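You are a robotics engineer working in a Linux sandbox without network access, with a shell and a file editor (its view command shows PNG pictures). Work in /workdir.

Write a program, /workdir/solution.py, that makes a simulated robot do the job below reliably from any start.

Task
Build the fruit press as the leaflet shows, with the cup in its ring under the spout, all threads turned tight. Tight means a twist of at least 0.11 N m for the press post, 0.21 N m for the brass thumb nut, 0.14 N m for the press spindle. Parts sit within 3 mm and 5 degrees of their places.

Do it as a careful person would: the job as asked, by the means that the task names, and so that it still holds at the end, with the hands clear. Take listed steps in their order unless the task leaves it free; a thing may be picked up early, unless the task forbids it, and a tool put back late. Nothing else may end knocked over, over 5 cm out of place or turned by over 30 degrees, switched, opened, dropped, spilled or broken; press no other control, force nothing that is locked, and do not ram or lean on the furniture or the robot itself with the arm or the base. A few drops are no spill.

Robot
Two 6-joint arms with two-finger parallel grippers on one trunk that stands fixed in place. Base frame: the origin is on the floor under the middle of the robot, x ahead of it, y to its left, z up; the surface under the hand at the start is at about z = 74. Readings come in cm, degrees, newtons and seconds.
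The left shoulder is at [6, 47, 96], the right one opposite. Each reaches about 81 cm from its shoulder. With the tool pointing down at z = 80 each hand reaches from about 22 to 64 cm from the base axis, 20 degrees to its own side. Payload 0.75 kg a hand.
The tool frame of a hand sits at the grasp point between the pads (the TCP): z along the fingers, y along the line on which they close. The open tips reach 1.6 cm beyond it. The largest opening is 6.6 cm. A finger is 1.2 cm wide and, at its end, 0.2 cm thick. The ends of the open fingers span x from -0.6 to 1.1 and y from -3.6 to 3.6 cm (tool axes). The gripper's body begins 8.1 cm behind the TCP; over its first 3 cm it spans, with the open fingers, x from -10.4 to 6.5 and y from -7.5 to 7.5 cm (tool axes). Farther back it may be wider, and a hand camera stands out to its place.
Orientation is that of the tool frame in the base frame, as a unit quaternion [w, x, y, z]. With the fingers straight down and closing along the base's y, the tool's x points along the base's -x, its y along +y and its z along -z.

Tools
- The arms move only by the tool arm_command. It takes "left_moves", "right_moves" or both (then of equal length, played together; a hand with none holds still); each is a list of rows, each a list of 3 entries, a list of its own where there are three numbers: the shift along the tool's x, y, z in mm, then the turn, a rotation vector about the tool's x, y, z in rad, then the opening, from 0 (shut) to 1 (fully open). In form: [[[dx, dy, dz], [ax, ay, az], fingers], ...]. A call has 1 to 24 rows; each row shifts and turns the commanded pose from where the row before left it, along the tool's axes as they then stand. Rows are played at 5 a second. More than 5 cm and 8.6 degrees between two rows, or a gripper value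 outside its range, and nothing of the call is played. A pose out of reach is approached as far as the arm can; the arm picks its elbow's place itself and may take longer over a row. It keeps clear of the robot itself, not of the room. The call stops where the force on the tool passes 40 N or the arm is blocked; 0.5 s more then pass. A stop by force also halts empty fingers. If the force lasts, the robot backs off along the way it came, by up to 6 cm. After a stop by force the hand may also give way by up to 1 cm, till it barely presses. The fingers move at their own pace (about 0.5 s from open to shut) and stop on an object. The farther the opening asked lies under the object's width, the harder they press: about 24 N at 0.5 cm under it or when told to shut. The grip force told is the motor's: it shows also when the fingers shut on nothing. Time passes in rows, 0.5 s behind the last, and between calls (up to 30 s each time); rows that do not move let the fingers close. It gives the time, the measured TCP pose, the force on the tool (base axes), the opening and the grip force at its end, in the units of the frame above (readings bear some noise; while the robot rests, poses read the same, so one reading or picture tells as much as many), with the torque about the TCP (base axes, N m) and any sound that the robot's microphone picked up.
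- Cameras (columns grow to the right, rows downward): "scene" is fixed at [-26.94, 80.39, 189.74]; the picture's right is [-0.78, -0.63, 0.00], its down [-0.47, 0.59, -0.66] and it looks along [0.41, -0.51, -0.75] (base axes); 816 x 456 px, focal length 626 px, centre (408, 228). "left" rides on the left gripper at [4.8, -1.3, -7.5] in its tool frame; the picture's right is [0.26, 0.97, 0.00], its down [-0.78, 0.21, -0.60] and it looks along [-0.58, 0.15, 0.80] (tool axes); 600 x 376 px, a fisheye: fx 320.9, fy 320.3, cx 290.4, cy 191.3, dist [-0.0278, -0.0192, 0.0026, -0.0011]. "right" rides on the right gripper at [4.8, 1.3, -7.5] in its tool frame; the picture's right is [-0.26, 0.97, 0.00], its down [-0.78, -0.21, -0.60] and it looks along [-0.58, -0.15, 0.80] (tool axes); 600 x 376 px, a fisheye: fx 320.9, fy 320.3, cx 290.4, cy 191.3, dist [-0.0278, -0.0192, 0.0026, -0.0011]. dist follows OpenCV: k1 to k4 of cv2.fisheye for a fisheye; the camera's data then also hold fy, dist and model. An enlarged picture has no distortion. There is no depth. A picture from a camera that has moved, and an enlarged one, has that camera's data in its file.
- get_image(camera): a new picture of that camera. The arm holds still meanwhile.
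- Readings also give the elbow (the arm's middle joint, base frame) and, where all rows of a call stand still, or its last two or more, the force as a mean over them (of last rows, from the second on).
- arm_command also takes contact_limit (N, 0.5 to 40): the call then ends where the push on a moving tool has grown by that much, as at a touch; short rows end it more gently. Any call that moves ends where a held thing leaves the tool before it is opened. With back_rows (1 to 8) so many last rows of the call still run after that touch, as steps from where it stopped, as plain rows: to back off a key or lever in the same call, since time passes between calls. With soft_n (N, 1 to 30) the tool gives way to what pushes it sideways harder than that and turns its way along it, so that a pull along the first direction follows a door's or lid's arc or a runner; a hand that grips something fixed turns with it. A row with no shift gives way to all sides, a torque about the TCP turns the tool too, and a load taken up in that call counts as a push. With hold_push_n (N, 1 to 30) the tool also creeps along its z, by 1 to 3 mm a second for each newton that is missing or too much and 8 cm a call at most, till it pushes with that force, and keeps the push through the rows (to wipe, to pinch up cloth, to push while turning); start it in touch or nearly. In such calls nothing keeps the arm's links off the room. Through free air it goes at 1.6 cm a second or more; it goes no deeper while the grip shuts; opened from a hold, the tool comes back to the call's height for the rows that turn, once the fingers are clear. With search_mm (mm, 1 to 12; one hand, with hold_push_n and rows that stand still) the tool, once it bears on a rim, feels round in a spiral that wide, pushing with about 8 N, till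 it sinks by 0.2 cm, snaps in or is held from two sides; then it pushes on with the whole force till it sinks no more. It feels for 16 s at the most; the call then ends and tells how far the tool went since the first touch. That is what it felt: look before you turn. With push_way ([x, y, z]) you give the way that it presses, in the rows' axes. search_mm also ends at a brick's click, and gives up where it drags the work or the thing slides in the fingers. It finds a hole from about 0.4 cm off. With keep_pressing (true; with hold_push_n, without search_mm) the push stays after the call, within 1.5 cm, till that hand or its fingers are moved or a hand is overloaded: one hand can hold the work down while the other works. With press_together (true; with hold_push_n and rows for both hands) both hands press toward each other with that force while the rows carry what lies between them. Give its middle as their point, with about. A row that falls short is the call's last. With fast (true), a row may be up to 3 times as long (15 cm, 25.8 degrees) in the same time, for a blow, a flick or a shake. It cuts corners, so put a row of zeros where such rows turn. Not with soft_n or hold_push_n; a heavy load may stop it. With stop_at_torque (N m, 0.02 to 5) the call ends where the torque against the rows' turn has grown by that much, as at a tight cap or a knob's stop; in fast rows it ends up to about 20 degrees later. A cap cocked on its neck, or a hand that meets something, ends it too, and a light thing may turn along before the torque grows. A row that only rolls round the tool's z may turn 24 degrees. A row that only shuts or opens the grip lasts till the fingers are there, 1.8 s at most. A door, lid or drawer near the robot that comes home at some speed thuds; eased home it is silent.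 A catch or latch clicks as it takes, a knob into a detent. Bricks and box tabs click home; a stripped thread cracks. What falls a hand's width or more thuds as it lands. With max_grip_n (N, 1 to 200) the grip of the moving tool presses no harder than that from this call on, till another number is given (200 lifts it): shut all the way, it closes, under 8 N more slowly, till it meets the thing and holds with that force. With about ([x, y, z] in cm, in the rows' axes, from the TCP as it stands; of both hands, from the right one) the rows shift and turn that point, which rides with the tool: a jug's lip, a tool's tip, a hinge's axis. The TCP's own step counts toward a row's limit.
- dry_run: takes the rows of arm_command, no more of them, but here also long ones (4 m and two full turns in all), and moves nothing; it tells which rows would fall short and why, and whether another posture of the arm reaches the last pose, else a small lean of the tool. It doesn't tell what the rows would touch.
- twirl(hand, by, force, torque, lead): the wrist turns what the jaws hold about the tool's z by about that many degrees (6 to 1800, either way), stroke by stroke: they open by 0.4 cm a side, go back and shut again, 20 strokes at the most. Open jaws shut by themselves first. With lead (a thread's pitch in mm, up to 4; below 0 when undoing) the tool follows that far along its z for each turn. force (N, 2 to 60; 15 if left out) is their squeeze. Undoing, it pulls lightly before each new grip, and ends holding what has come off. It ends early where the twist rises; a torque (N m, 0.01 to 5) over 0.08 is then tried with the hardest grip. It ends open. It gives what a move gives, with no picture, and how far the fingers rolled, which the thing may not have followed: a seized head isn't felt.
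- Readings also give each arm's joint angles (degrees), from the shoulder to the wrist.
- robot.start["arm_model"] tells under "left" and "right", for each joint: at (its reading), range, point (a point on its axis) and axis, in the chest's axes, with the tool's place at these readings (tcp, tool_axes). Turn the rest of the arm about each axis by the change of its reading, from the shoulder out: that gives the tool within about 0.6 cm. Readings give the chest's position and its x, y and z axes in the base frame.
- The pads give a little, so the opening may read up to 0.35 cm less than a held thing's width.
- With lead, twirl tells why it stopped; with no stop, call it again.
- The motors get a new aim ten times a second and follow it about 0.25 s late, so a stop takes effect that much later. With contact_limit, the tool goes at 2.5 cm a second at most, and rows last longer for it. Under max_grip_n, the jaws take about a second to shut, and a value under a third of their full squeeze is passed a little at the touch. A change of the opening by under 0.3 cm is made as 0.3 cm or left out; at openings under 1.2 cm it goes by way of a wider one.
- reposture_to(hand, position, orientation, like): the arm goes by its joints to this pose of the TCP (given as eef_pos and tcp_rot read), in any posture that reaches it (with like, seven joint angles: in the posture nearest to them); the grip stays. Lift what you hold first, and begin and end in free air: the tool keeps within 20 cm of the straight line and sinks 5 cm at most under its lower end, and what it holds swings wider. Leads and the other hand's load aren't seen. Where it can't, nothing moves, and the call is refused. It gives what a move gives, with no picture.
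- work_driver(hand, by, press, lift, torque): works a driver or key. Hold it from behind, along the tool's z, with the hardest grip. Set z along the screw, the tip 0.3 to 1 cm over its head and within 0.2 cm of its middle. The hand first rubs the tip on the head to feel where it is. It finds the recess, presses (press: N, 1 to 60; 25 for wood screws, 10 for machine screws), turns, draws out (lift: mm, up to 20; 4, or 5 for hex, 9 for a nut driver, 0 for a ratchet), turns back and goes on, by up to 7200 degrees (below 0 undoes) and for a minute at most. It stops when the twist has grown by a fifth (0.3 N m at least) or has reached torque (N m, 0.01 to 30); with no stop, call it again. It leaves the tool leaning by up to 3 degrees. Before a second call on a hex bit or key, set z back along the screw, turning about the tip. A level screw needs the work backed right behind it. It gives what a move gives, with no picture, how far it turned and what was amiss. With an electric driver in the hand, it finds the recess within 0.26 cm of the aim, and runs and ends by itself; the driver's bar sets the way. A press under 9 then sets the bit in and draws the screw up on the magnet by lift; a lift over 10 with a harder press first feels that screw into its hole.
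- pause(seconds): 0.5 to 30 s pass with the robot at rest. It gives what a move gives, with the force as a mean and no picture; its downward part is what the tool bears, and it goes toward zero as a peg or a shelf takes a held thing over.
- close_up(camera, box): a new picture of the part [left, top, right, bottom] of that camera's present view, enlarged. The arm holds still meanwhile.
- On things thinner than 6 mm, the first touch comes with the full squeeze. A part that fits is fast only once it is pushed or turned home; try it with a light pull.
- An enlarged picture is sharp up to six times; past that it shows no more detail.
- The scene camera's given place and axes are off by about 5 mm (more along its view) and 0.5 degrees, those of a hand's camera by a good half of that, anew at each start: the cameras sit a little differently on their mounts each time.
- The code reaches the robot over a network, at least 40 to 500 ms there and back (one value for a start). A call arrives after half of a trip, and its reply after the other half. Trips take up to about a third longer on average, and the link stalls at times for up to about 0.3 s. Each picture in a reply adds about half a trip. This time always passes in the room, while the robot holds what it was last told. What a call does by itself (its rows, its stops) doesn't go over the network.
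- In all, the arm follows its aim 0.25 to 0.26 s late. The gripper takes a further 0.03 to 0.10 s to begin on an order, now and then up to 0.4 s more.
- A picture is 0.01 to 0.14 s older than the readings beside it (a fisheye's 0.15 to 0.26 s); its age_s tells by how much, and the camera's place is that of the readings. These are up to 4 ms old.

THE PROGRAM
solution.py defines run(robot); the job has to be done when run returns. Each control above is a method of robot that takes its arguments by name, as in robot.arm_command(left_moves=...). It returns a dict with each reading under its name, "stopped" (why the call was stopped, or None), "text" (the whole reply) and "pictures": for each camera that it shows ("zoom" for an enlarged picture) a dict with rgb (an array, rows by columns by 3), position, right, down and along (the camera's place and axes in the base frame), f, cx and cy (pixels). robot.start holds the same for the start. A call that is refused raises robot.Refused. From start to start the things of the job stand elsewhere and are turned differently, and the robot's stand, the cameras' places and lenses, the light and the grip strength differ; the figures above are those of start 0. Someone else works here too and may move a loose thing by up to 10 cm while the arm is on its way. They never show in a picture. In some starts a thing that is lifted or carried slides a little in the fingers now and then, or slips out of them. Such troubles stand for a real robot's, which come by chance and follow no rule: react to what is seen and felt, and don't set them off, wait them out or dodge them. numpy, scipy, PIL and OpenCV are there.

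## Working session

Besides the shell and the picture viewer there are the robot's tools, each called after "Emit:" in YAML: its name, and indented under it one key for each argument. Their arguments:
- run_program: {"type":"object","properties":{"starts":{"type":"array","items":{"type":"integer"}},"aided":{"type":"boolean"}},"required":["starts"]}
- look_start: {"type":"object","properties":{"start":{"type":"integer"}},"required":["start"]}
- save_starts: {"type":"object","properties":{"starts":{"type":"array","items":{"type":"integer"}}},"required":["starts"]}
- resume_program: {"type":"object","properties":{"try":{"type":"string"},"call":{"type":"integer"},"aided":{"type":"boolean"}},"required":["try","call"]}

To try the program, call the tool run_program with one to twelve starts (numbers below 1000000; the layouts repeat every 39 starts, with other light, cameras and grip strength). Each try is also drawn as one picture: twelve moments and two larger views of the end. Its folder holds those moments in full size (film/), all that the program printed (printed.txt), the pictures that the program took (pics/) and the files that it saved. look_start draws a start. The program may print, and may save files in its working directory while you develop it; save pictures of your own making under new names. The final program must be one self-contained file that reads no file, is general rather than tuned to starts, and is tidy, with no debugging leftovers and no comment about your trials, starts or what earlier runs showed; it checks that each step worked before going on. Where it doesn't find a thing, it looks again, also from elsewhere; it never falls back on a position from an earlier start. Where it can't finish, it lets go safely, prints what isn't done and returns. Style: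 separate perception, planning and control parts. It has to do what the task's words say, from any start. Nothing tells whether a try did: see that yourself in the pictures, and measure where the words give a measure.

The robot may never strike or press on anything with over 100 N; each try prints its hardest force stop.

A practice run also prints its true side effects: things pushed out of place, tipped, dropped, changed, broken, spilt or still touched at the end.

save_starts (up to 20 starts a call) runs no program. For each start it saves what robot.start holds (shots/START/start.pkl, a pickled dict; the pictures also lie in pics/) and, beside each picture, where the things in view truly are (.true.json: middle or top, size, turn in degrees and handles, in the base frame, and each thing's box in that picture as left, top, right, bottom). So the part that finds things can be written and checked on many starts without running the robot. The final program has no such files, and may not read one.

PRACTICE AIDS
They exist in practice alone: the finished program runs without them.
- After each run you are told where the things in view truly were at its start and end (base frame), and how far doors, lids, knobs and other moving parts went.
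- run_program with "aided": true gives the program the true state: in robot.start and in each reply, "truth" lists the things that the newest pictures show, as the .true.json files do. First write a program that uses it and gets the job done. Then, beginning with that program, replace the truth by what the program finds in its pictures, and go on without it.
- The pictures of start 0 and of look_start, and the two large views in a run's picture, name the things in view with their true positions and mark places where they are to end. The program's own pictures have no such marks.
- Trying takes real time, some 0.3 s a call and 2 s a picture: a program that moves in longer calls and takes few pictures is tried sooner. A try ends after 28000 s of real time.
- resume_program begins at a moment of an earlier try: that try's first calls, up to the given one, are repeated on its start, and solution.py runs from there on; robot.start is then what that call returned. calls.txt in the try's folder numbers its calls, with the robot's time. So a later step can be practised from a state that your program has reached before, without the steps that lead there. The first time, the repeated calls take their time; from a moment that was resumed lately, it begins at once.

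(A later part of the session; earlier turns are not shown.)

```bash
cd /workdir; ls; wc -l src/*; cat src/a_geometry.py src/b_robot.py src/c_parts.py
```

```text
dev
pics
runs
shots
solution.py
src
start0
tools
view
   185 src/a_geometry.py
   121 src/b_robot.py
   376 src/c_parts.py
   312 src/d_vision.py
   288 src/e_scene.py
   306 src/f_planning.py
   190 src/g_control.py
   399 src/h_job.py
  2177 total
"""Builds the fruit press of the leaflet with two soft, roughly calibrated arms.

Lengths are in cm and joint angles in degrees. A pose is a 4 x 4 matrix; a twist is a shift and a rotation vector.
"""
import functools
import itertools
import math
from collections import namedtuple

import cv2
import numpy as np

# ======================================================================================================================
# Geometry
# ======================================================================================================================

inv = np.linalg.inv
norm = np.linalg.norm
UP = np.array([0.0, 0.0, 1.0])


def pose(place=(0, 0, 0), axes=None):
    """A pose, or a stack of poses, from places and rotation matrices."""
    place, axes = np.asarray(place, float), np.eye(3) if axes is None else axes
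    result = np.zeros(np.broadcast_shapes(place.shape[:-1], axes.shape[:-2]) + (4, 4))
    result[..., :3, :3], result[..., :3, 3], result[..., 3, 3] = axes, place, 1
    return result


def shift(x=0.0, y=0.0, z=0.0):
    return pose(np.stack(np.broadcast_arrays(x, y, z), -1))


def turn(axis, degrees):
    """A turn, or a stack of turns, about the x, y or z axis."""
    angle = np.radians(degrees)
    i, j = {"x": (1, 2), "y": (2, 0), "z": (0, 1)}[axis]
    result = np.zeros(np.shape(angle) + (4, 4)) + np.eye(4)
    result[..., i, i] = result[..., j, j] = np.cos(angle)
    result[..., j, i] = np.sin(angle)
    result[..., i, j] = -result[..., j, i]
    return result


def standing(x, y, z, yaw=0.0):
    return shift(x, y, z) @ turn("z", yaw)


def from_twist(twist):
    return pose(twist[:3], cv2.Rodrigues(np.array(twist[3:], float))[0])


def to_twist(frame):
    axes = frame[..., :3, :3]
    sine = (axes[..., [2, 0, 1], [1, 2, 0]] - axes[..., [1, 2, 0], [2, 0, 1]]) / 2
    length = norm(sine, axis=-1, keepdims=True)
    angle = np.arctan2(length, (np.trace(axes, axis1=-2, axis2=-1)[..., None] - 1) / 2)
    return np.concatenate([frame[..., :3, 3], sine * angle / np.maximum(length, 1e-12)], -1)


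def adjoint(frame):
    """The matrix that carries a small twist out of a frame into its parent."""
    axes = frame[:3, :3]
    return np.block([[axes, np.cross(frame[:3, 3], axes.T).T], [np.zeros((3, 3)), axes]])


def spread(shifts, degrees):
    """The covariance of a twist, from its standard deviations along and about the axes."""
    return np.diag(np.r_[np.ones(3) * shifts, np.radians(np.ones(3) * degrees)] ** 2)


def spread_about(frame, pivot, shifts, degrees):
    """The covariance of a frame's twist when it may shift along the axes of a pivot and turn about them."""
    carry = adjoint(inv(frame) @ pivot)
    return carry @ spread(shifts, degrees) @ carry.T


def moved(frame, points):
    return np.asarray(points, float) @ np.swapaxes(frame[..., :3, :3], -1, -2) + (
        frame[..., None, :3, 3] if np.ndim(points) > 1 else frame[..., :3, 3])


def quaternion_of(frame):
    vector = cv2.Rodrigues(frame[:3, :3].copy())[0].ravel()
    return [math.cos(norm(vector) / 2), *(vector / norm(vector) * math.sin(norm(vector) / 2)).tolist()]


def grid(*ranges):
    """All combinations of some values, one flat array for each."""
    return [values.ravel() for values in np.meshgrid(*ranges, indexing="ij")]


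def squared_up(axes):
    left, _, right = np.linalg.svd(axes)
    return left @ right


def yaw_of(frame):
    return math.degrees(math.atan2(frame[1, 0], frame[0, 0]))


def lean_of(frame):
    return math.degrees(math.acos(min(1.0, frame[2, 2])))


def wrapped(degrees, period=360):
    return (degrees + period / 2) % period - period / 2


def gap_between(first, second):
    """How far two poses are apart, in cm and in degrees."""
    twist = to_twist(inv(first) @ second)
    return norm(twist[..., :3], axis=-1), np.degrees(norm(twist[..., 3:], axis=-1))


def between(first, second, shares):
    twist = to_twist(inv(first) @ second)
    return np.array([first @ from_twist(twist * share) for share in shares])


class Solids:
    """A set of blocks and tubes. An item is (pose of the middle, half sizes, bore); a block's bore is below zero."""

    def __init__(self, items):
        self.inward = inv(np.array([item[0] for item in items]).reshape(-1, 4, 4))
        self.half = np.array([item[1] for item in items], float).reshape(-1, 1, 3)
        self.bore = np.array([item[2] for item in items], float).reshape(-1, 1)

    def _distances(self, points, chosen):
        local, half, bore = moved(self.inward[chosen], points), self.half[chosen], self.bore[chosen]
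        over = np.abs(local) - half
        radius = np.hypot(local[..., 0], local[..., 1])
        wall = np.maximum(radius - half[..., 0], np.where(bore > 0, bore - radius, -np.inf))
        x, y, z = np.where(bore < 0, over[..., 0], wall), np.where(bore < 0, over[..., 1], wall.clip(None, 0)), over[..., 2]
        outside = np.sqrt(x.clip(0) ** 2 + y.clip(0) ** 2 + z.clip(0) ** 2)
        return outside + np.maximum(np.maximum(x, z), np.where(bore < 0, y, x)).clip(None, 0)

    def clearance(self, centres, radii, enough):
        """For each set of balls, their least distance to the solids, up to the distance that is enough."""
        result = np.full(len(centres), float(enough))
        middles = centres.mean(1)
        extent = (norm(centres - middles[:, None], axis=2) + radii).max(1)
        near = self._distances(middles, slice(None)) < extent + enough
        for k in np.flatnonzero(near.any(1)):
            sets = np.flatnonzero(near[k])
            distances = self._distances(centres[sets].reshape(-1, 3), [k]).reshape(len(sets), -1)
            result[sets] = np.minimum(result[sets], (distances - radii).min(1))
        return result

    def hide(self, eye, points, skin=0.03):
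        """Which points cannot be seen from the eye."""
        start = moved(self.inward, [eye])
        ray = moved(self.inward, points) - start + 1e-9
        half = self.half - skin
        ends = (-half - start) / ray, (half - start) / ray
        enter, leave = np.minimum(*ends).max(2).clip(0), np.maximum(*ends).min(2).clip(None, 1)
        square = (ray[..., :2] ** 2).sum(2)
        nearest = -(ray[..., :2] * start[..., :2]).sum(2) / square
        miss = ((start[..., :2] + nearest[..., None] * ray[..., :2]) ** 2).sum(2)
        outer = np.where(self.bore < 0, np.inf, np.sqrt((half[..., 0] ** 2 - miss).clip(0) / square))
        inner = np.where(self.bore > 0, np.sqrt(((self.bore + skin) ** 2 - miss).clip(0) / square), 0)
        enter, leave = np.maximum(enter, nearest - outer), np.minimum(leave, nearest + outer)
        return ((enter < np.minimum(leave, nearest - inner)) | (np.maximum(enter, nearest + inner) < leave)).any(0)


def block(x, y, z, frame=np.eye(4)):
    """A solid block over three ranges."""
    ranges = np.sort(np.array([x, y, z], float))
    return frame @ pose(ranges.mean(1)), np.ptp(ranges, axis=1) / 2, -1.0


def tube(radius, z, bore=0.0, frame=np.eye(4)):
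    return frame @ shift(z=np.mean(z)), np.array([radius, radius, np.ptp(z) / 2]), bore


def corners_of(item):
    middle, half, bore = item
    around = np.sqrt(2 if bore < 0 else 1.17) * np.exp(1j * np.pi / 4 * np.arange(1, 9, 2 if bore < 0 else 1))
    return moved(middle, [half * [at.real, at.imag, z] for at in around for z in (-1, 1)])


def placed(frame, items):
    return [(frame @ middle, half, bore) for middle, half, bore in items]


# ======================================================================================================================
# The robot's build
# ======================================================================================================================

SIDES = {"left": 1, "right": -1}
UPPER_ARM, ELBOW_BEND, FOREARM, HAND_LENGTH = 30.594, 11.31, 30.0, 19.97
JOINT_RANGE = np.array([[-170, -98, 24, -169, 6, -169], [170, 70, 172, 169, 123, 169]], float)
FULL_OPENING, FINGER_TIP, PAD_MIDDLE = 6.6, 1.6, 0.3


class Chain:
    """The build of one arm. Its joints, its camera and its stand may be off their drawing by a little."""

    def __init__(self, hand, mount):
        self.hand, self.side, self.stated_mount = hand, SIDES[hand], mount
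        self.adjust(np.zeros(18))

    def adjust(self, errors):
        self.offsets, self.mount = errors[:6], self.stated_mount @ from_twist(errors[6:12])
        self.stand = shift(6.0, 47.0 * self.side, 96.0) @ from_twist(errors[12:])
        return self

    def frames(self, joints):
        """The poses of elbow, wrist and tool for joint readings, which may be stacked."""
        side, q = self.side, np.moveaxis(joints + self.offsets, -1, 0)
        elbow = self.stand @ turn("z", -side * q[0]) @ turn("y", q[1] + ELBOW_BEND) @ shift(z=UPPER_ARM)
        wrist = elbow @ turn("y", q[2] - ELBOW_BEND) @ shift(z=FOREARM)
        return elbow, wrist, wrist @ turn("z", -side * q[3]) @ turn("y", q[4]) @ standing(0, 0, HAND_LENGTH, -side * q[5])

    def tool(self, joints):
        return self.frames(joints)[2]

    def camera(self, joints):
        return self.tool(joints) @ self.mount

    def joints_for(self, tool):
        """Joint readings for tool poses, elbow up and wrist bent down; NaN where the arm is too short."""
        side, tool = self.side, inv(self.stand) @ tool
        x, y, z = np.moveaxis(tool[..., :3, 3] - HAND_LENGTH * tool[..., :3, 2], -1, 0)
        cosine = (x * x + y * y + z * z - UPPER_ARM ** 2 - FOREARM ** 2) / (2 * UPPER_ARM * FOREARM)
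        bend = np.arccos(np.where(np.abs(cosine) <= 1, cosine, np.nan))
        rise = np.arctan2(np.hypot(x, y), z) - np.arctan2(FOREARM * np.sin(bend), UPPER_ARM + FOREARM * np.cos(bend))
        swing = np.arctan2(y, x)
        rest = turn("y", -np.degrees(rise + bend)) @ turn("z", -np.degrees(swing)) @ tool
        joints = [-side * swing, rise, bend, -side * np.arctan2(rest[..., 1, 2], rest[..., 0, 2]),
                  np.arccos(rest[..., 2, 2].clip(-1, 1)), -side * np.arctan2(rest[..., 2, 1], -rest[..., 2, 0])]
        return np.degrees(np.stack(joints, -1)) + [0, -ELBOW_BEND, ELBOW_BEND, 0, 0, 0] - self.offsets

    def jacobian(self, joints):
        """The tool's twist, in its own axes, for a degree of each joint."""
        return to_twist(inv(self.tool(joints)) @ self.tool(joints + 0.01 * np.eye(6))).T / 0.01

    def bearing_to(self, place):
        return math.degrees(math.atan2(*(place[:2] - self.stand[:2, 3])[::-1]))

    def solids(self, joints, opening):
        elbow, wrist, tool = self.frames(joints)
        return [tube(5.0, (-UPPER_ARM, 3), frame=elbow), tube(3.6, (-FOREARM, 3), frame=wrist),
                *placed(tool, hand_solids(opening))]


DRAWN = {hand: Chain(hand, np.eye(4)) for hand in SIDES}


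def joint_room(joints):
    """How many degrees the joint that is nearest to an end of its range has left."""
    return np.nan_to_num(np.minimum(joints - JOINT_RANGE[0], JOINT_RANGE[1] - joints), nan=-99).min(-1)


def pointing(place, bearing=0.0, tilt=0.0, roll=0.0):
    """A tool pose: fingers down, swung out by tilt toward the bearing, then rolled about themselves."""
    return pose(place) @ turn("z", bearing) @ turn("y", 180 - np.asarray(tilt)) @ turn("z", roll)


def pinching(place, bearing, tilt, depth):
    """A tool pose like pointing, with the place between the pads at some depth from their tips."""
    return pointing(place, bearing, tilt) @ shift(-PAD_MIDDLE, 0, np.subtract(depth, FINGER_TIP))


def finger_section(z):
    """A finger's range across (x) and outward from half the opening (y) at a place along it."""
    along = [-7.5, -5.6, -4.4, FINGER_TIP]
    return [np.interp(z, along, ends) for ends in
            ([-1.9, -2.5, -2.6, -0.25], [1.9, 2.6, 2.6, 0.85], [0.6, 0.6, 0.5, 0.0], [2.5, 2.5, 2.45, 0.2])]


def finger_corners(opening, sign, stations):
    sections = [(z, finger_section(z)) for z in stations]
    return np.array([(x, sign * (opening / 2 + y), z) for z, ends in sections for x in ends[:2] for y in ends[2:]])


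def finger_balls(opening):
    """Balls (x, y, z, radius) that fill both fingers."""
    balls = []
    for z in (1.5, 1.1, 0.5, -0.2, -1.1, -2.2, -3.4, -4.7, -6.3):
        left, right, inner, outer = finger_section(z)
        radius = (outer - inner) / 2 + 0.02
        balls += [(x, sign * (opening + inner + outer) / 2, z, radius)
                  for x in np.linspace(left + 0.8 * radius, right - 0.8 * radius, 3) for sign in (1, -1)]
    return np.array(balls)


def body_balls(hand):
    """Balls that fill the gripper's rail, its camera, the bracket opposite and the wrist."""
    rail = [(x, y, -8.8, 1.55) for x in (-0.8, 0.8) for y in np.linspace(-6.4, 6.4, 8)]
    camera = [(5.4, -1.3 * SIDES[hand], -8.4, 1.3), (3.2, -1.3 * SIDES[hand], -8.8, 0.8)]
    bracket = [(-8.4, -0.9, -11.6, 2.3), (-8.4, 0.9, -11.6, 2.3), (-5.0, 0, -12.3, 1.6), (-2.8, 0, -9.8, 1.5)]
    return np.array(rail + camera + bracket + [(-0.8, 0, -11.8, 3.0), (0, 0, -15, 3.7), (0, 0, -19.5, 3.6)])


def hand_solids(opening, wider=0.0):
    """Solids round a hand, in its tool's frame, whose fingers may open wider."""
    solids = [tube(3.8, (-HAND_LENGTH - 2, -9)), block((-10.4, -2), (-2.3, 2.3), (-13.7, -9.3)),
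              block((-2.0, 2.0), (-7.6, 7.6), (-10, -7.3)), block((2, 6.5), (-2.4, 2.4), (-9.5, -7.2))]
    for near, far in itertools.pairwise((FINGER_TIP, 0.8, -0.2, -1.5, -3, -7.3)):
        left, right, _, outer = finger_section(max(far, -4.4))
        solids += [block((left, right), (sign * opening / 2, sign * ((opening + wider) / 2 + outer)), (far, near))
                   for sign in (1, -1)]
    return solids


# ======================================================================================================================
# The parts, each in a frame at the middle of its underside
# ======================================================================================================================

TABLE, WALL_TOP = 74.0, 115.5


def rectangle(x, y):
    return np.array([(x[0], y[0]), (x[1], y[0]), (x[1], y[1]), (x[0], y[1])], float)


def polygon(apothem, count):
    angles = np.arange(count) * 2 * np.pi / count
    return np.c_[np.cos(angles), np.sin(angles)] * apothem / np.cos(np.pi / count)


def both(half):
    return -half, half


def balls_in(solids):
    """Balls that roughly fill some solids."""
    balls = []
    for middle, half, bore in solids:
        if bore > 0 or (bore == 0 and half[0] > 1.5 * half[2]):
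            radius = max(0.45, min(half[2], (half[0] - bore) / 2))
            rim = half[0] - min(radius, (half[0] - bore) / 2)
            spots = [(*at, z) for at in polygon(rim, 14) * np.cos(np.pi / 14) for z in {*both(max(0, half[2] - radius))}]
        else:
            radius = half.min()
< truncated lines 357-394 >
...s, sin = np.cos(angles), np.sin(angles)
        self._add(np.c_[radius * cos, radius * sin, 0 * cos + z], np.c_[-sin, cos, 0 * cos], sign, key, frame)

    def box(self, x, y, z, key=False, frame=np.eye(4)):
        self.solids.append(block(x, y, z, frame))
        self.loop(rectangle(x, y), z[0], frame=frame)
        self.loop(rectangle(x, y), z[1], key=key, frame=frame)
        for corner in rectangle(x, y):
            self.line((*corner, z[0]), (*corner, z[1]), frame=frame)

    def side(self, radius, z, bore=0.0, frame=np.eye(4), sign=0):
        self.solids.append(tube(radius, z, bore, frame))
        self.rounds.append((frame, radius, np.linspace(*z, max(2, round(np.ptp(z) / self.spacing)) + 2)[1:-1], sign))

    def rod(self, radius, z, bore=0.0, key=False, frame=np.eye(4)):
        self.side(radius, z, bore, frame)
        self.circle(radius, z[0], frame=frame)
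        self.circle(radius, z[1], key=key, frame=frame)
        if bore:
            self.circle(bore, z[1], key=key, frame=frame)

    def paint(self, colour, corners, z):
        self.spots += [(colour, np.array([*corner, z])) for corner in corners]

    def grip(self, width, place, bearings, tilts, depth, cost=0.0):
        """Grips across a width at a place, as far as the hand keeps clear of the rest of the part."""
        tools = pinching(place, *grid(bearings, tilts), depth)
        balls = np.vstack([finger_balls(width + 0.6), body_balls("left"), body_balls("right")])
        rooms = [Solids(self.solids).clearance(moved(tools @ shift(z=-back), balls[:, :3]), balls[:, 3], 1) for back in (0, 1, 3)]
        self.grips += [Grip(tool, width, cost) for tool in tools[np.min(rooms, 0) > 0.18]]

    def joined(self, others):
        """This shape together with others, each given with its pose."""
        whole = Shape(self.spacing, self.period)
        for shape, frame in [(self, np.eye(4)), *others]:
            rows = np.c_[moved(frame, shape.edges[:, :3]), shape.edges[:, 3:6] @ frame[:3, :3].T, shape.edges[:, 6:]]
            whole.edges = np.vstack([whole.edges, rows])
            whole.rounds += [(frame @ inner, *rest) for inner, *rest in shape.rounds]
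            whole.spots += [(colour, moved(frame, point)) for colour, point in shape.spots]
            whole.solids += placed(frame, shape.solids)
        return whole

    def corners(self):
        return np.vstack([corners_of(solid) for solid in self.solids])

    def keys(self):
        """Points and directions of the key edges; where none are named, of the level ones that show from above."""
        if self.edges[:, 7].any():
            return self.edges[self.edges[:, 7] > 0]
        points, ways, _ = self.outline(300 * UP)
        return np.c_[points, ways][(np.abs(ways[:, 2]) < 0.4) & ~Solids(self.solids).hide(300 * UP, points)]

    @property
    def middle(self):
        return (self.corners.min(0) + self.corners.max(0)) / 2

    def outline(self, eye):
        """Points, directions and signs of all edges, with those that the round sides show to this eye."""
        rows = [self.edges[:, :7]]
        for frame, radius, heights, sign in self.rounds:
            x, y, _ = moved(inv(frame), eye)
            for side in (1, -1) if math.hypot(x, y) > radius else ():
                angle = math.atan2(y, x) + side * math.acos(radius / math.hypot(x, y))
                points = np.c_[np.tile([radius * math.cos(angle), radius * math.sin(angle)], (len(heights), 1)), heights]
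                rows.append(np.c_[moved(frame, points), np.tile([*(side * frame[:3, 2]), sign], (len(heights), 1))])
        rows = np.vstack(rows)
        return rows[:, :3], rows[:, 3:6], rows[:, 6]


BOARD_TOP, TRAY_FLOOR, LUG_TOP, SLOT_TOP, STUD_TOP = 1.2, 5.68, 6.98, 7.49, 8.1
SLOT_RADIUS, STUD_SPAN, RING_PLACE = 5.9, 10.8, -12.2
SLOT_BEARINGS = (54, 18, -18, -54, -90), (-126, -162, 162, 126, 90)
STAVE_HALF, STAVE_LENGTH = (0.5, 1.45), 9.8
POST_SHOULDER, POST_LENGTH, YOKE_HEIGHT, BUSH_TOP, BAR_HEIGHT = 11.2, 13.8, 1.55, 2.0, 8.07


def base_shape():
    shape = Shape(0.7)
    shape.circle(8.79, 6.99, key=True, span=165)
    shape.circle(8.38, 6.99, -1, span=165)
    shape.circle(8.78, 4.98, span=165)
    shape.loop(polygon(6.84, 10), SLOT_TOP, 1, key=True)
    shape.loop(polygon(5.05, 10), SLOT_TOP, -1, key=True)
    shape.loop(polygon(5.05, 10), TRAY_FLOOR, 1)
    for bearing in sum(SLOT_BEARINGS, ()):
        shape.loop(rectangle((5.364, 6.433), both(1.495)), SLOT_TOP, -1, frame=turn("z", bearing))
        shape.solids.append(block((5.05, 6.84), both(1.9), (TRAY_FLOOR, SLOT_TOP), turn("z", bearing)))
    shape.loop(rectangle((-15.87, 9.89), both(13.4)), BOARD_TOP - 0.03, key=True)
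    shape.circle(2.99, BOARD_TOP, -1, key=True, frame=shift(RING_PLACE))
    shape.circle(3.3, BOARD_TOP, 1, frame=shift(RING_PLACE))
    for side in (1, -1):
        for x in both(1.43):
            shape.line((x, side * 8.8, 6.85), (x, side * 12.32, 6.85), key=True)
            shape.line((x, side * 8.8, 5.17), (x, side * 12.32, 5.17))
        shape.line((-1.43, side * 12.32, 6.85), (1.43, side * 12.32, 6.85), key=True)
        shape.solids.append(block(both(1.43), (side * 8.4, side * 12.32), (5.17, 6.85)))
        shape.side(0.36, (LUG_TOP, STUD_TOP), frame=shift(y=side * STUD_SPAN))
        shape.circle(0.3, STUD_TOP, frame=shift(y=side * STUD_SPAN))
        for y in (1.33, 0.97):
            shape.line((-8.8, side * y, 6.65), (-11.2, side * y, 6.65))
        for x in (-14.45, 8.46):
            shape.circle(0.41, BOARD_TOP + 0.1, frame=shift(x, side * 11.97))
        shape.paint("red", [(0, side * 9.5), (-10, side * 0.6)], LUG_TOP)
        shape.paint("wood", [(-14, side * 9), (-9, side * 11), (-14, side * 5), (7, side * 11)], BOARD_TOP)
    shape.solids += [tube(8.79, (5.0, 6.99), 8.38), tube(8.79, (5.0, TRAY_FLOOR)), tube(6.5, (BOARD_TOP, 5.0)),
                     block((-11.2, -8.6), both(1.33), (5.0, 6.65)), block((-15.87, 9.89), both(13.4), (0, BOARD_TOP - 0.03))]
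    shape.paint("red", [*polygon(3, 8), *polygon(1.2, 4)], TRAY_FLOOR + 0.8)
    return shape


def stave_shape():
    shape, (x, y) = Shape(0.6, 180, weight=0.25), STAVE_HALF
    shape.solids.append(block(both(x), both(y), (0.1, STAVE_LENGTH - 0.1)))
    for z in (0.15, STAVE_LENGTH - 0.15):
        shape.loop(rectangle(both(x), both(y)), z)
    shape.loop(rectangle(both(x - 0.15), both(y - 0.15)), STAVE_LENGTH, key=True)
    for corner in rectangle(both(x), both(y)):
        shape.line((*corner, 0.15), (*corner, STAVE_LENGTH - 0.15))
    shape.paint("wood", [(0, 0)], STAVE_LENGTH)
    for aside in (-0.5, 0, 0.5):
        shape.grip(2 * x, (0, aside, STAVE_LENGTH - 1.1), [90], TOP_TILTS, 0.8, abs(aside) / 2)
    shape.grip(2 * y, (0, 0, STAVE_LENGTH - 1.0), [0], TOP_TILTS, 0.7, 0.5)
    shape.grip(2 * y, (0, 0, STAVE_LENGTH - 0.45), [0], TOP_TILTS, 0.3, 1.0)
    shape.grip(2 * y, (0, 0, STAVE_LENGTH - 3.0), [0], ALL_TILTS, 0.3, 1.5)
    shape.grip(2 * x, (0, 0, STAVE_LENGTH - 3.0), [90], ALL_TILTS, 0.8, 1.0)
    upside_down = shift(z=STAVE_LENGTH) @ turn("x", 180)
    shape.symmetries = np.concatenate([shape.symmetries, upside_down @ shape.symmetries])
    return shape


def stave_rack_shape():
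    shape = Shape(0.7, 180)
    shape.box(both(10.76), both(5.3), (0, 2.58), key=True)
    shape.paint("wood", [(x, y) for x in (-10, -6.3, -2.1, 2.1, 6.3, 10) for y in (-4.5, 0, 4.5)], 2.58)
    return shape


def ram_shape():
    shape = Shape(0.5, 0, weight=0.6)
    shape.rod(4.88, (0, 1.3), key=True)
    shape.side(1.39, (1.3, 10.6))
    shape.circle(1.39, 1.3)
    shape.side(1.5, (10.6, 11.2))
    shape.circle(1.5, 10.6)
    shape.circle(1.42, 11.2, key=True)
    shape.paint("wood", polygon(3.6, 8), 1.3)
    shape.paint("plain", polygon(0.4, 3), 11.2)
    shape.grip(2.9, (0, 0, 10.3), [0], TOP_TILTS, 0.8)
    shape.grip(2.8, (0, 0, 6.5), [0], ALL_TILTS, 0.7, 0.5)
    return shape


def cup_shape():
    shape = Shape(0.4, 0, weight=0.4)
    shape.side(2.68, (0, 3.1), 2.5)
    shape.circle(2.68, 0.05)
    shape.rod(2.78, (3.11, 3.4), 2.5, key=True)
    shape.solids.append(tube(2.68, (0, 0.2)))
    shape.paint("plain", polygon(1.5, 6), 3.4)
    shape.grip(5.45, (0, 0, 2.5), [0], TOP_TILTS, 0.6)
    return shape


def hoop_shape():
    shape = Shape(0.6, 180, weight=0.6)
    shape.side(7.09, (0, 1.6), 6.75)
    shape.solids.append(tube(7.09, (1.3, 1.6), 5.56))
    shape.circle(7.09, 0)
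    shape.circle(7.09, 1.6, key=True)
    shape.circle(5.56, 1.6, key=True)
    for side in (1, -1):
        shape.box(both(1.15), sorted((side * 7.0, side * 8.8)), (0.35, 1.55), key=True)
        shape.paint("dark", [(x, side * y) for x in both(0.5) for y in (7.6, 8.3)], 1.6)
    shape.paint("dark", polygon(6.1, 12), 1.6)
    shape.paint("light", [*polygon(3, 4), *polygon(9, 6)], 1.6)
    for bearing in range(-72, 73, 36):
        shape.grip(1.53, moved(turn("z", bearing), (6.32, 0, 1.0)), [bearing + 90], TOP_TILTS, 0.5)
    return shape


def yoke_shape():
    shape = Shape(0.6, 180, weight=1.2)
    shape.box(both(12.4), both(1.5), (0, YOKE_HEIGHT), key=True)
    shape.rod(1.4, (YOKE_HEIGHT, BUSH_TOP), 0.75, key=True)
    for side in (1, -1):
        shape.circle(0.44, YOKE_HEIGHT, -1, frame=shift(side * STUD_SPAN))
        shape.paint("red", [(side * x, y) for x in (3, 6, 9, 11.8) for y in both(0.8)], YOKE_HEIGHT)
    for x in (-4.5, -2.5, 0, 2.5, 4.5):
        shape.grip(3.0, (x, 0, 0.9), [0], TOP_TILTS, 0.5, abs(x) / 2.5)
    shape.leans = [shift(z=1.05) @ turn("x", lean) @ shift(z=-0.9) for lean in both(10)]
    return shape


def post_rack_shape():
    shape = Shape(0.6, 180)
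    shape.box(both(12.9), both(2.8), (0, 2.8), key=True)
    shape.paint("wood", [(x, y) for x in (-12.1, -8.3, -2.5, 2.5, 8.3, 12.1) for y in both(1.9)], 2.8)
    return shape


def post_shape():
    shape = Shape(0.5, 0, weight=0.9)
    shape.rod(0.9, (0, POST_SHOULDER))
    shape.side(0.38, (POST_SHOULDER, POST_LENGTH - 0.1))
    shape.circle(0.3, POST_LENGTH)
    shape.grip(1.8, (0, 0, 10.3), [0], ALL_TILTS, 0.6)
    shape.grip(1.8, (0, 0, 6.0), [0], ALL_TILTS, 0.6, 0.3)
    return shape


def nut_shape():
    shape = Shape(0.35, 0, weight=0.3)
    shape.rod(0.92, (0, 0.4))
    shape.side(1.5, (0.45, 1.45), 0.44)
    shape.circle(1.41, 1.5, key=True)
    shape.circle(0.44, 1.5, key=True)
    shape.paint("wood", polygon(0.8, 3), 1.5)
    shape.grip(3.0, (0, 0, 1.05), [0], TOP_TILTS, 0.5)
    return shape


def spindle_shape(shine=0):
    """With shine, the metal is taken to be brighter than the shade that surrounds it on the bench."""
    shape = Shape(0.4, 180, weight=0.8, least_support=0.37)
    shape.side(0.68, (0.15, 6.9), sign=shine)
    shape.circle(0.48, 0)
    shape.side(1.29, (6.95, 9.05), sign=-shine)
    for z in (6.9, 9.1):
        shape.circle(1.17, z)
    for side in (1, -1):
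        shape.side(0.49, (1.3, 4.13), frame=shift(z=BAR_HEIGHT) @ turn("y", side * 90), sign=shine)
        shape.circle(0.42, 4.17, frame=shift(z=BAR_HEIGHT) @ turn("y", side * 90))
    for z in (7.5, 8.5):
        shape.paint("dark", [(x, 0) for x in both(0.6)], z)
    if shine:
        shape.paint("metal", [(x, 0) for x in (*both(2.4), *both(3.4))], BAR_HEIGHT)
        shape.spots += [("metal", z * UP) for z in (1, 2.5, 4, 5.5)]
        return shape
    shape.grip(2.6, (0, 0, BAR_HEIGHT + 0.15), np.arange(-30, 31, 15), TOP_TILTS, 1.1)
    for z, cost in ((5.4, 0.7), (4.0, 1.2)):
        shape.grip(1.4, (0, 0, z), np.arange(0, 180, 15), ALL_TILTS, 0.45, cost)
    shape.lying, shape.rests = spindle_shape(shine=1), [shift(-5, 0, 0.65) @ turn("y", 85) @ turn("z", 90)]
    return shape


def leaflet_shape():
    shape, lean = Shape(1.5), turn("y", 30)
    shape.solids += [block((0, 0.3), both(21), (0, 29.7), lean), block((6, 17), both(21), (0, 10))]
    for z in (0, 29.7):
        shape.line((0, -21, z), (0, 21, z), key=True, frame=lean)
    for y in both(21):
        shape.line((0, y, 0), (0, y, 29.7), frame=lean)
    for z in (0.8, 28.9):
        shape.spots += [("paper", moved(lean, (0, y, z))) for y in (-20.3, -15, -10, -5, 0, 20.3)]
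    shape.spots += [("paper", moved(lean, (0, y, 15))) for y in both(20.4)]
    return shape


def room_solids(press):
    """The bench, the robot's own platform and the low walls that stand to the left of the press and behind it."""
    x, y = press[:2, 3]
    return [block((x - 21.6, 200), both(200), (0, TABLE)), block((-30, 17.4), both(63), (0, 83.6)),
            block((-100, 200), (y + 65.5, y + 78), (0, WALL_TOP)), block((x + 53, x + 66), both(200), (0, WALL_TOP))]


BASE, STAVE, STAVE_RACK, RAM, CUP = base_shape(), stave_shape(), stave_rack_shape(), ram_shape(), cup_shape()
HOOP, YOKE, POST_RACK, POST, NUT = hoop_shape(), yoke_shape(), post_rack_shape(), post_shape(), nut_shape()
SPINDLE, LEAFLET = spindle_shape(), leaflet_shape()
SPINDLE_SEAT = shift(z=0.5)
STAVE_SEATS = [shift(4.2 * i, 2.8 * j, 0.8) for j in (1, -1) for i in range(-2, 3)]
POST_SEATS = [shift(10.5 * side, 0, 2.8) for side in (1, -1)]
NUT_SEATS = [shift(5.6 * side, 0, 2.8) for side in (1, -1)]

# How a round part is held for turning, and a thread: turns from its first to its end, cm a turn, N m when tight.
Hold = namedtuple("Hold", "width height depth")
Thread = namedtuple("Thread", "hold turns pitch twist")
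POST_THREAD, NUT_THREAD = Thread(Hold(1.8, 10.3, 0.8), 4, 0.125, 0.11), Thread(Hold(3.0, 1.05, 0.5), 6.5, 0.125, 0.21)
SPINDLE_THREAD = Thread(Hold(2.6, BAR_HEIGHT, 0.6), 10, 0.3, 0.14)

# Where a part is to go in the press: the poses at which it may be let go and their costs, the height at which it
# first meets the press, the shift from there to where it hovers, and by how much it may miss the mouth.
Target = namedtuple("Target", "name seats costs mouth hover play thread", defaults=[UP, 0.1, None])
STAVE_TOP, YOKE_LEVEL = TRAY_FLOOR + STAVE_LENGTH, LUG_TOP + POST_SHOULDER
POST_TOP = LUG_TOP + POST_LENGTH


def stave_target(bearing):
    seat = turn("z", bearing) @ shift(SLOT_RADIUS, 0, TRAY_FLOOR)
    return Target(f"stave at {bearing} degrees", [seat, shift(z=1.15) @ seat], [0, 0.5], SLOT_TOP, play=0.12)


def post_target(hand):
    return Target(f"{hand} post", [shift(0, SIDES[hand] * STUD_SPAN, LUG_TOP + 0.5)], [0], STUD_TOP, thread=POST_THREAD)


def nut_target(hand):
    seat = shift(0, SIDES[hand] * STUD_SPAN, YOKE_LEVEL + YOKE_HEIGHT + 0.8)
    return Target(f"{hand} nut", [seat], [0], POST_TOP, thread=NUT_THREAD)


HOOP_TARGET = Target("hoop", [shift(z=STAVE_TOP - 1.35)], [0], STAVE_TOP, play=0.13)
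RAM_TARGET = Target("ram", [shift(z=TRAY_FLOOR)], [0], SLOT_TOP, 9.8 * UP, 0.13)
YOKE_TARGET = Target("yoke", [standing(0, 0, YOKE_LEVEL, 90)], [0], POST_TOP)
SPINDLE_TARGET = Target("spindle", standing(0, 0, YOKE_LEVEL + BUSH_TOP - 0.3, np.arange(0, 180, 15)), [0] * 12,
                        YOKE_LEVEL + BUSH_TOP, thread=SPINDLE_THREAD)
CUP_TARGET = Target("cup", [shift(RING_PLACE, 0, BOARD_TOP)], [0], BOARD_TOP, np.array([-3.0, 0, 1.0]), 0.13)
```

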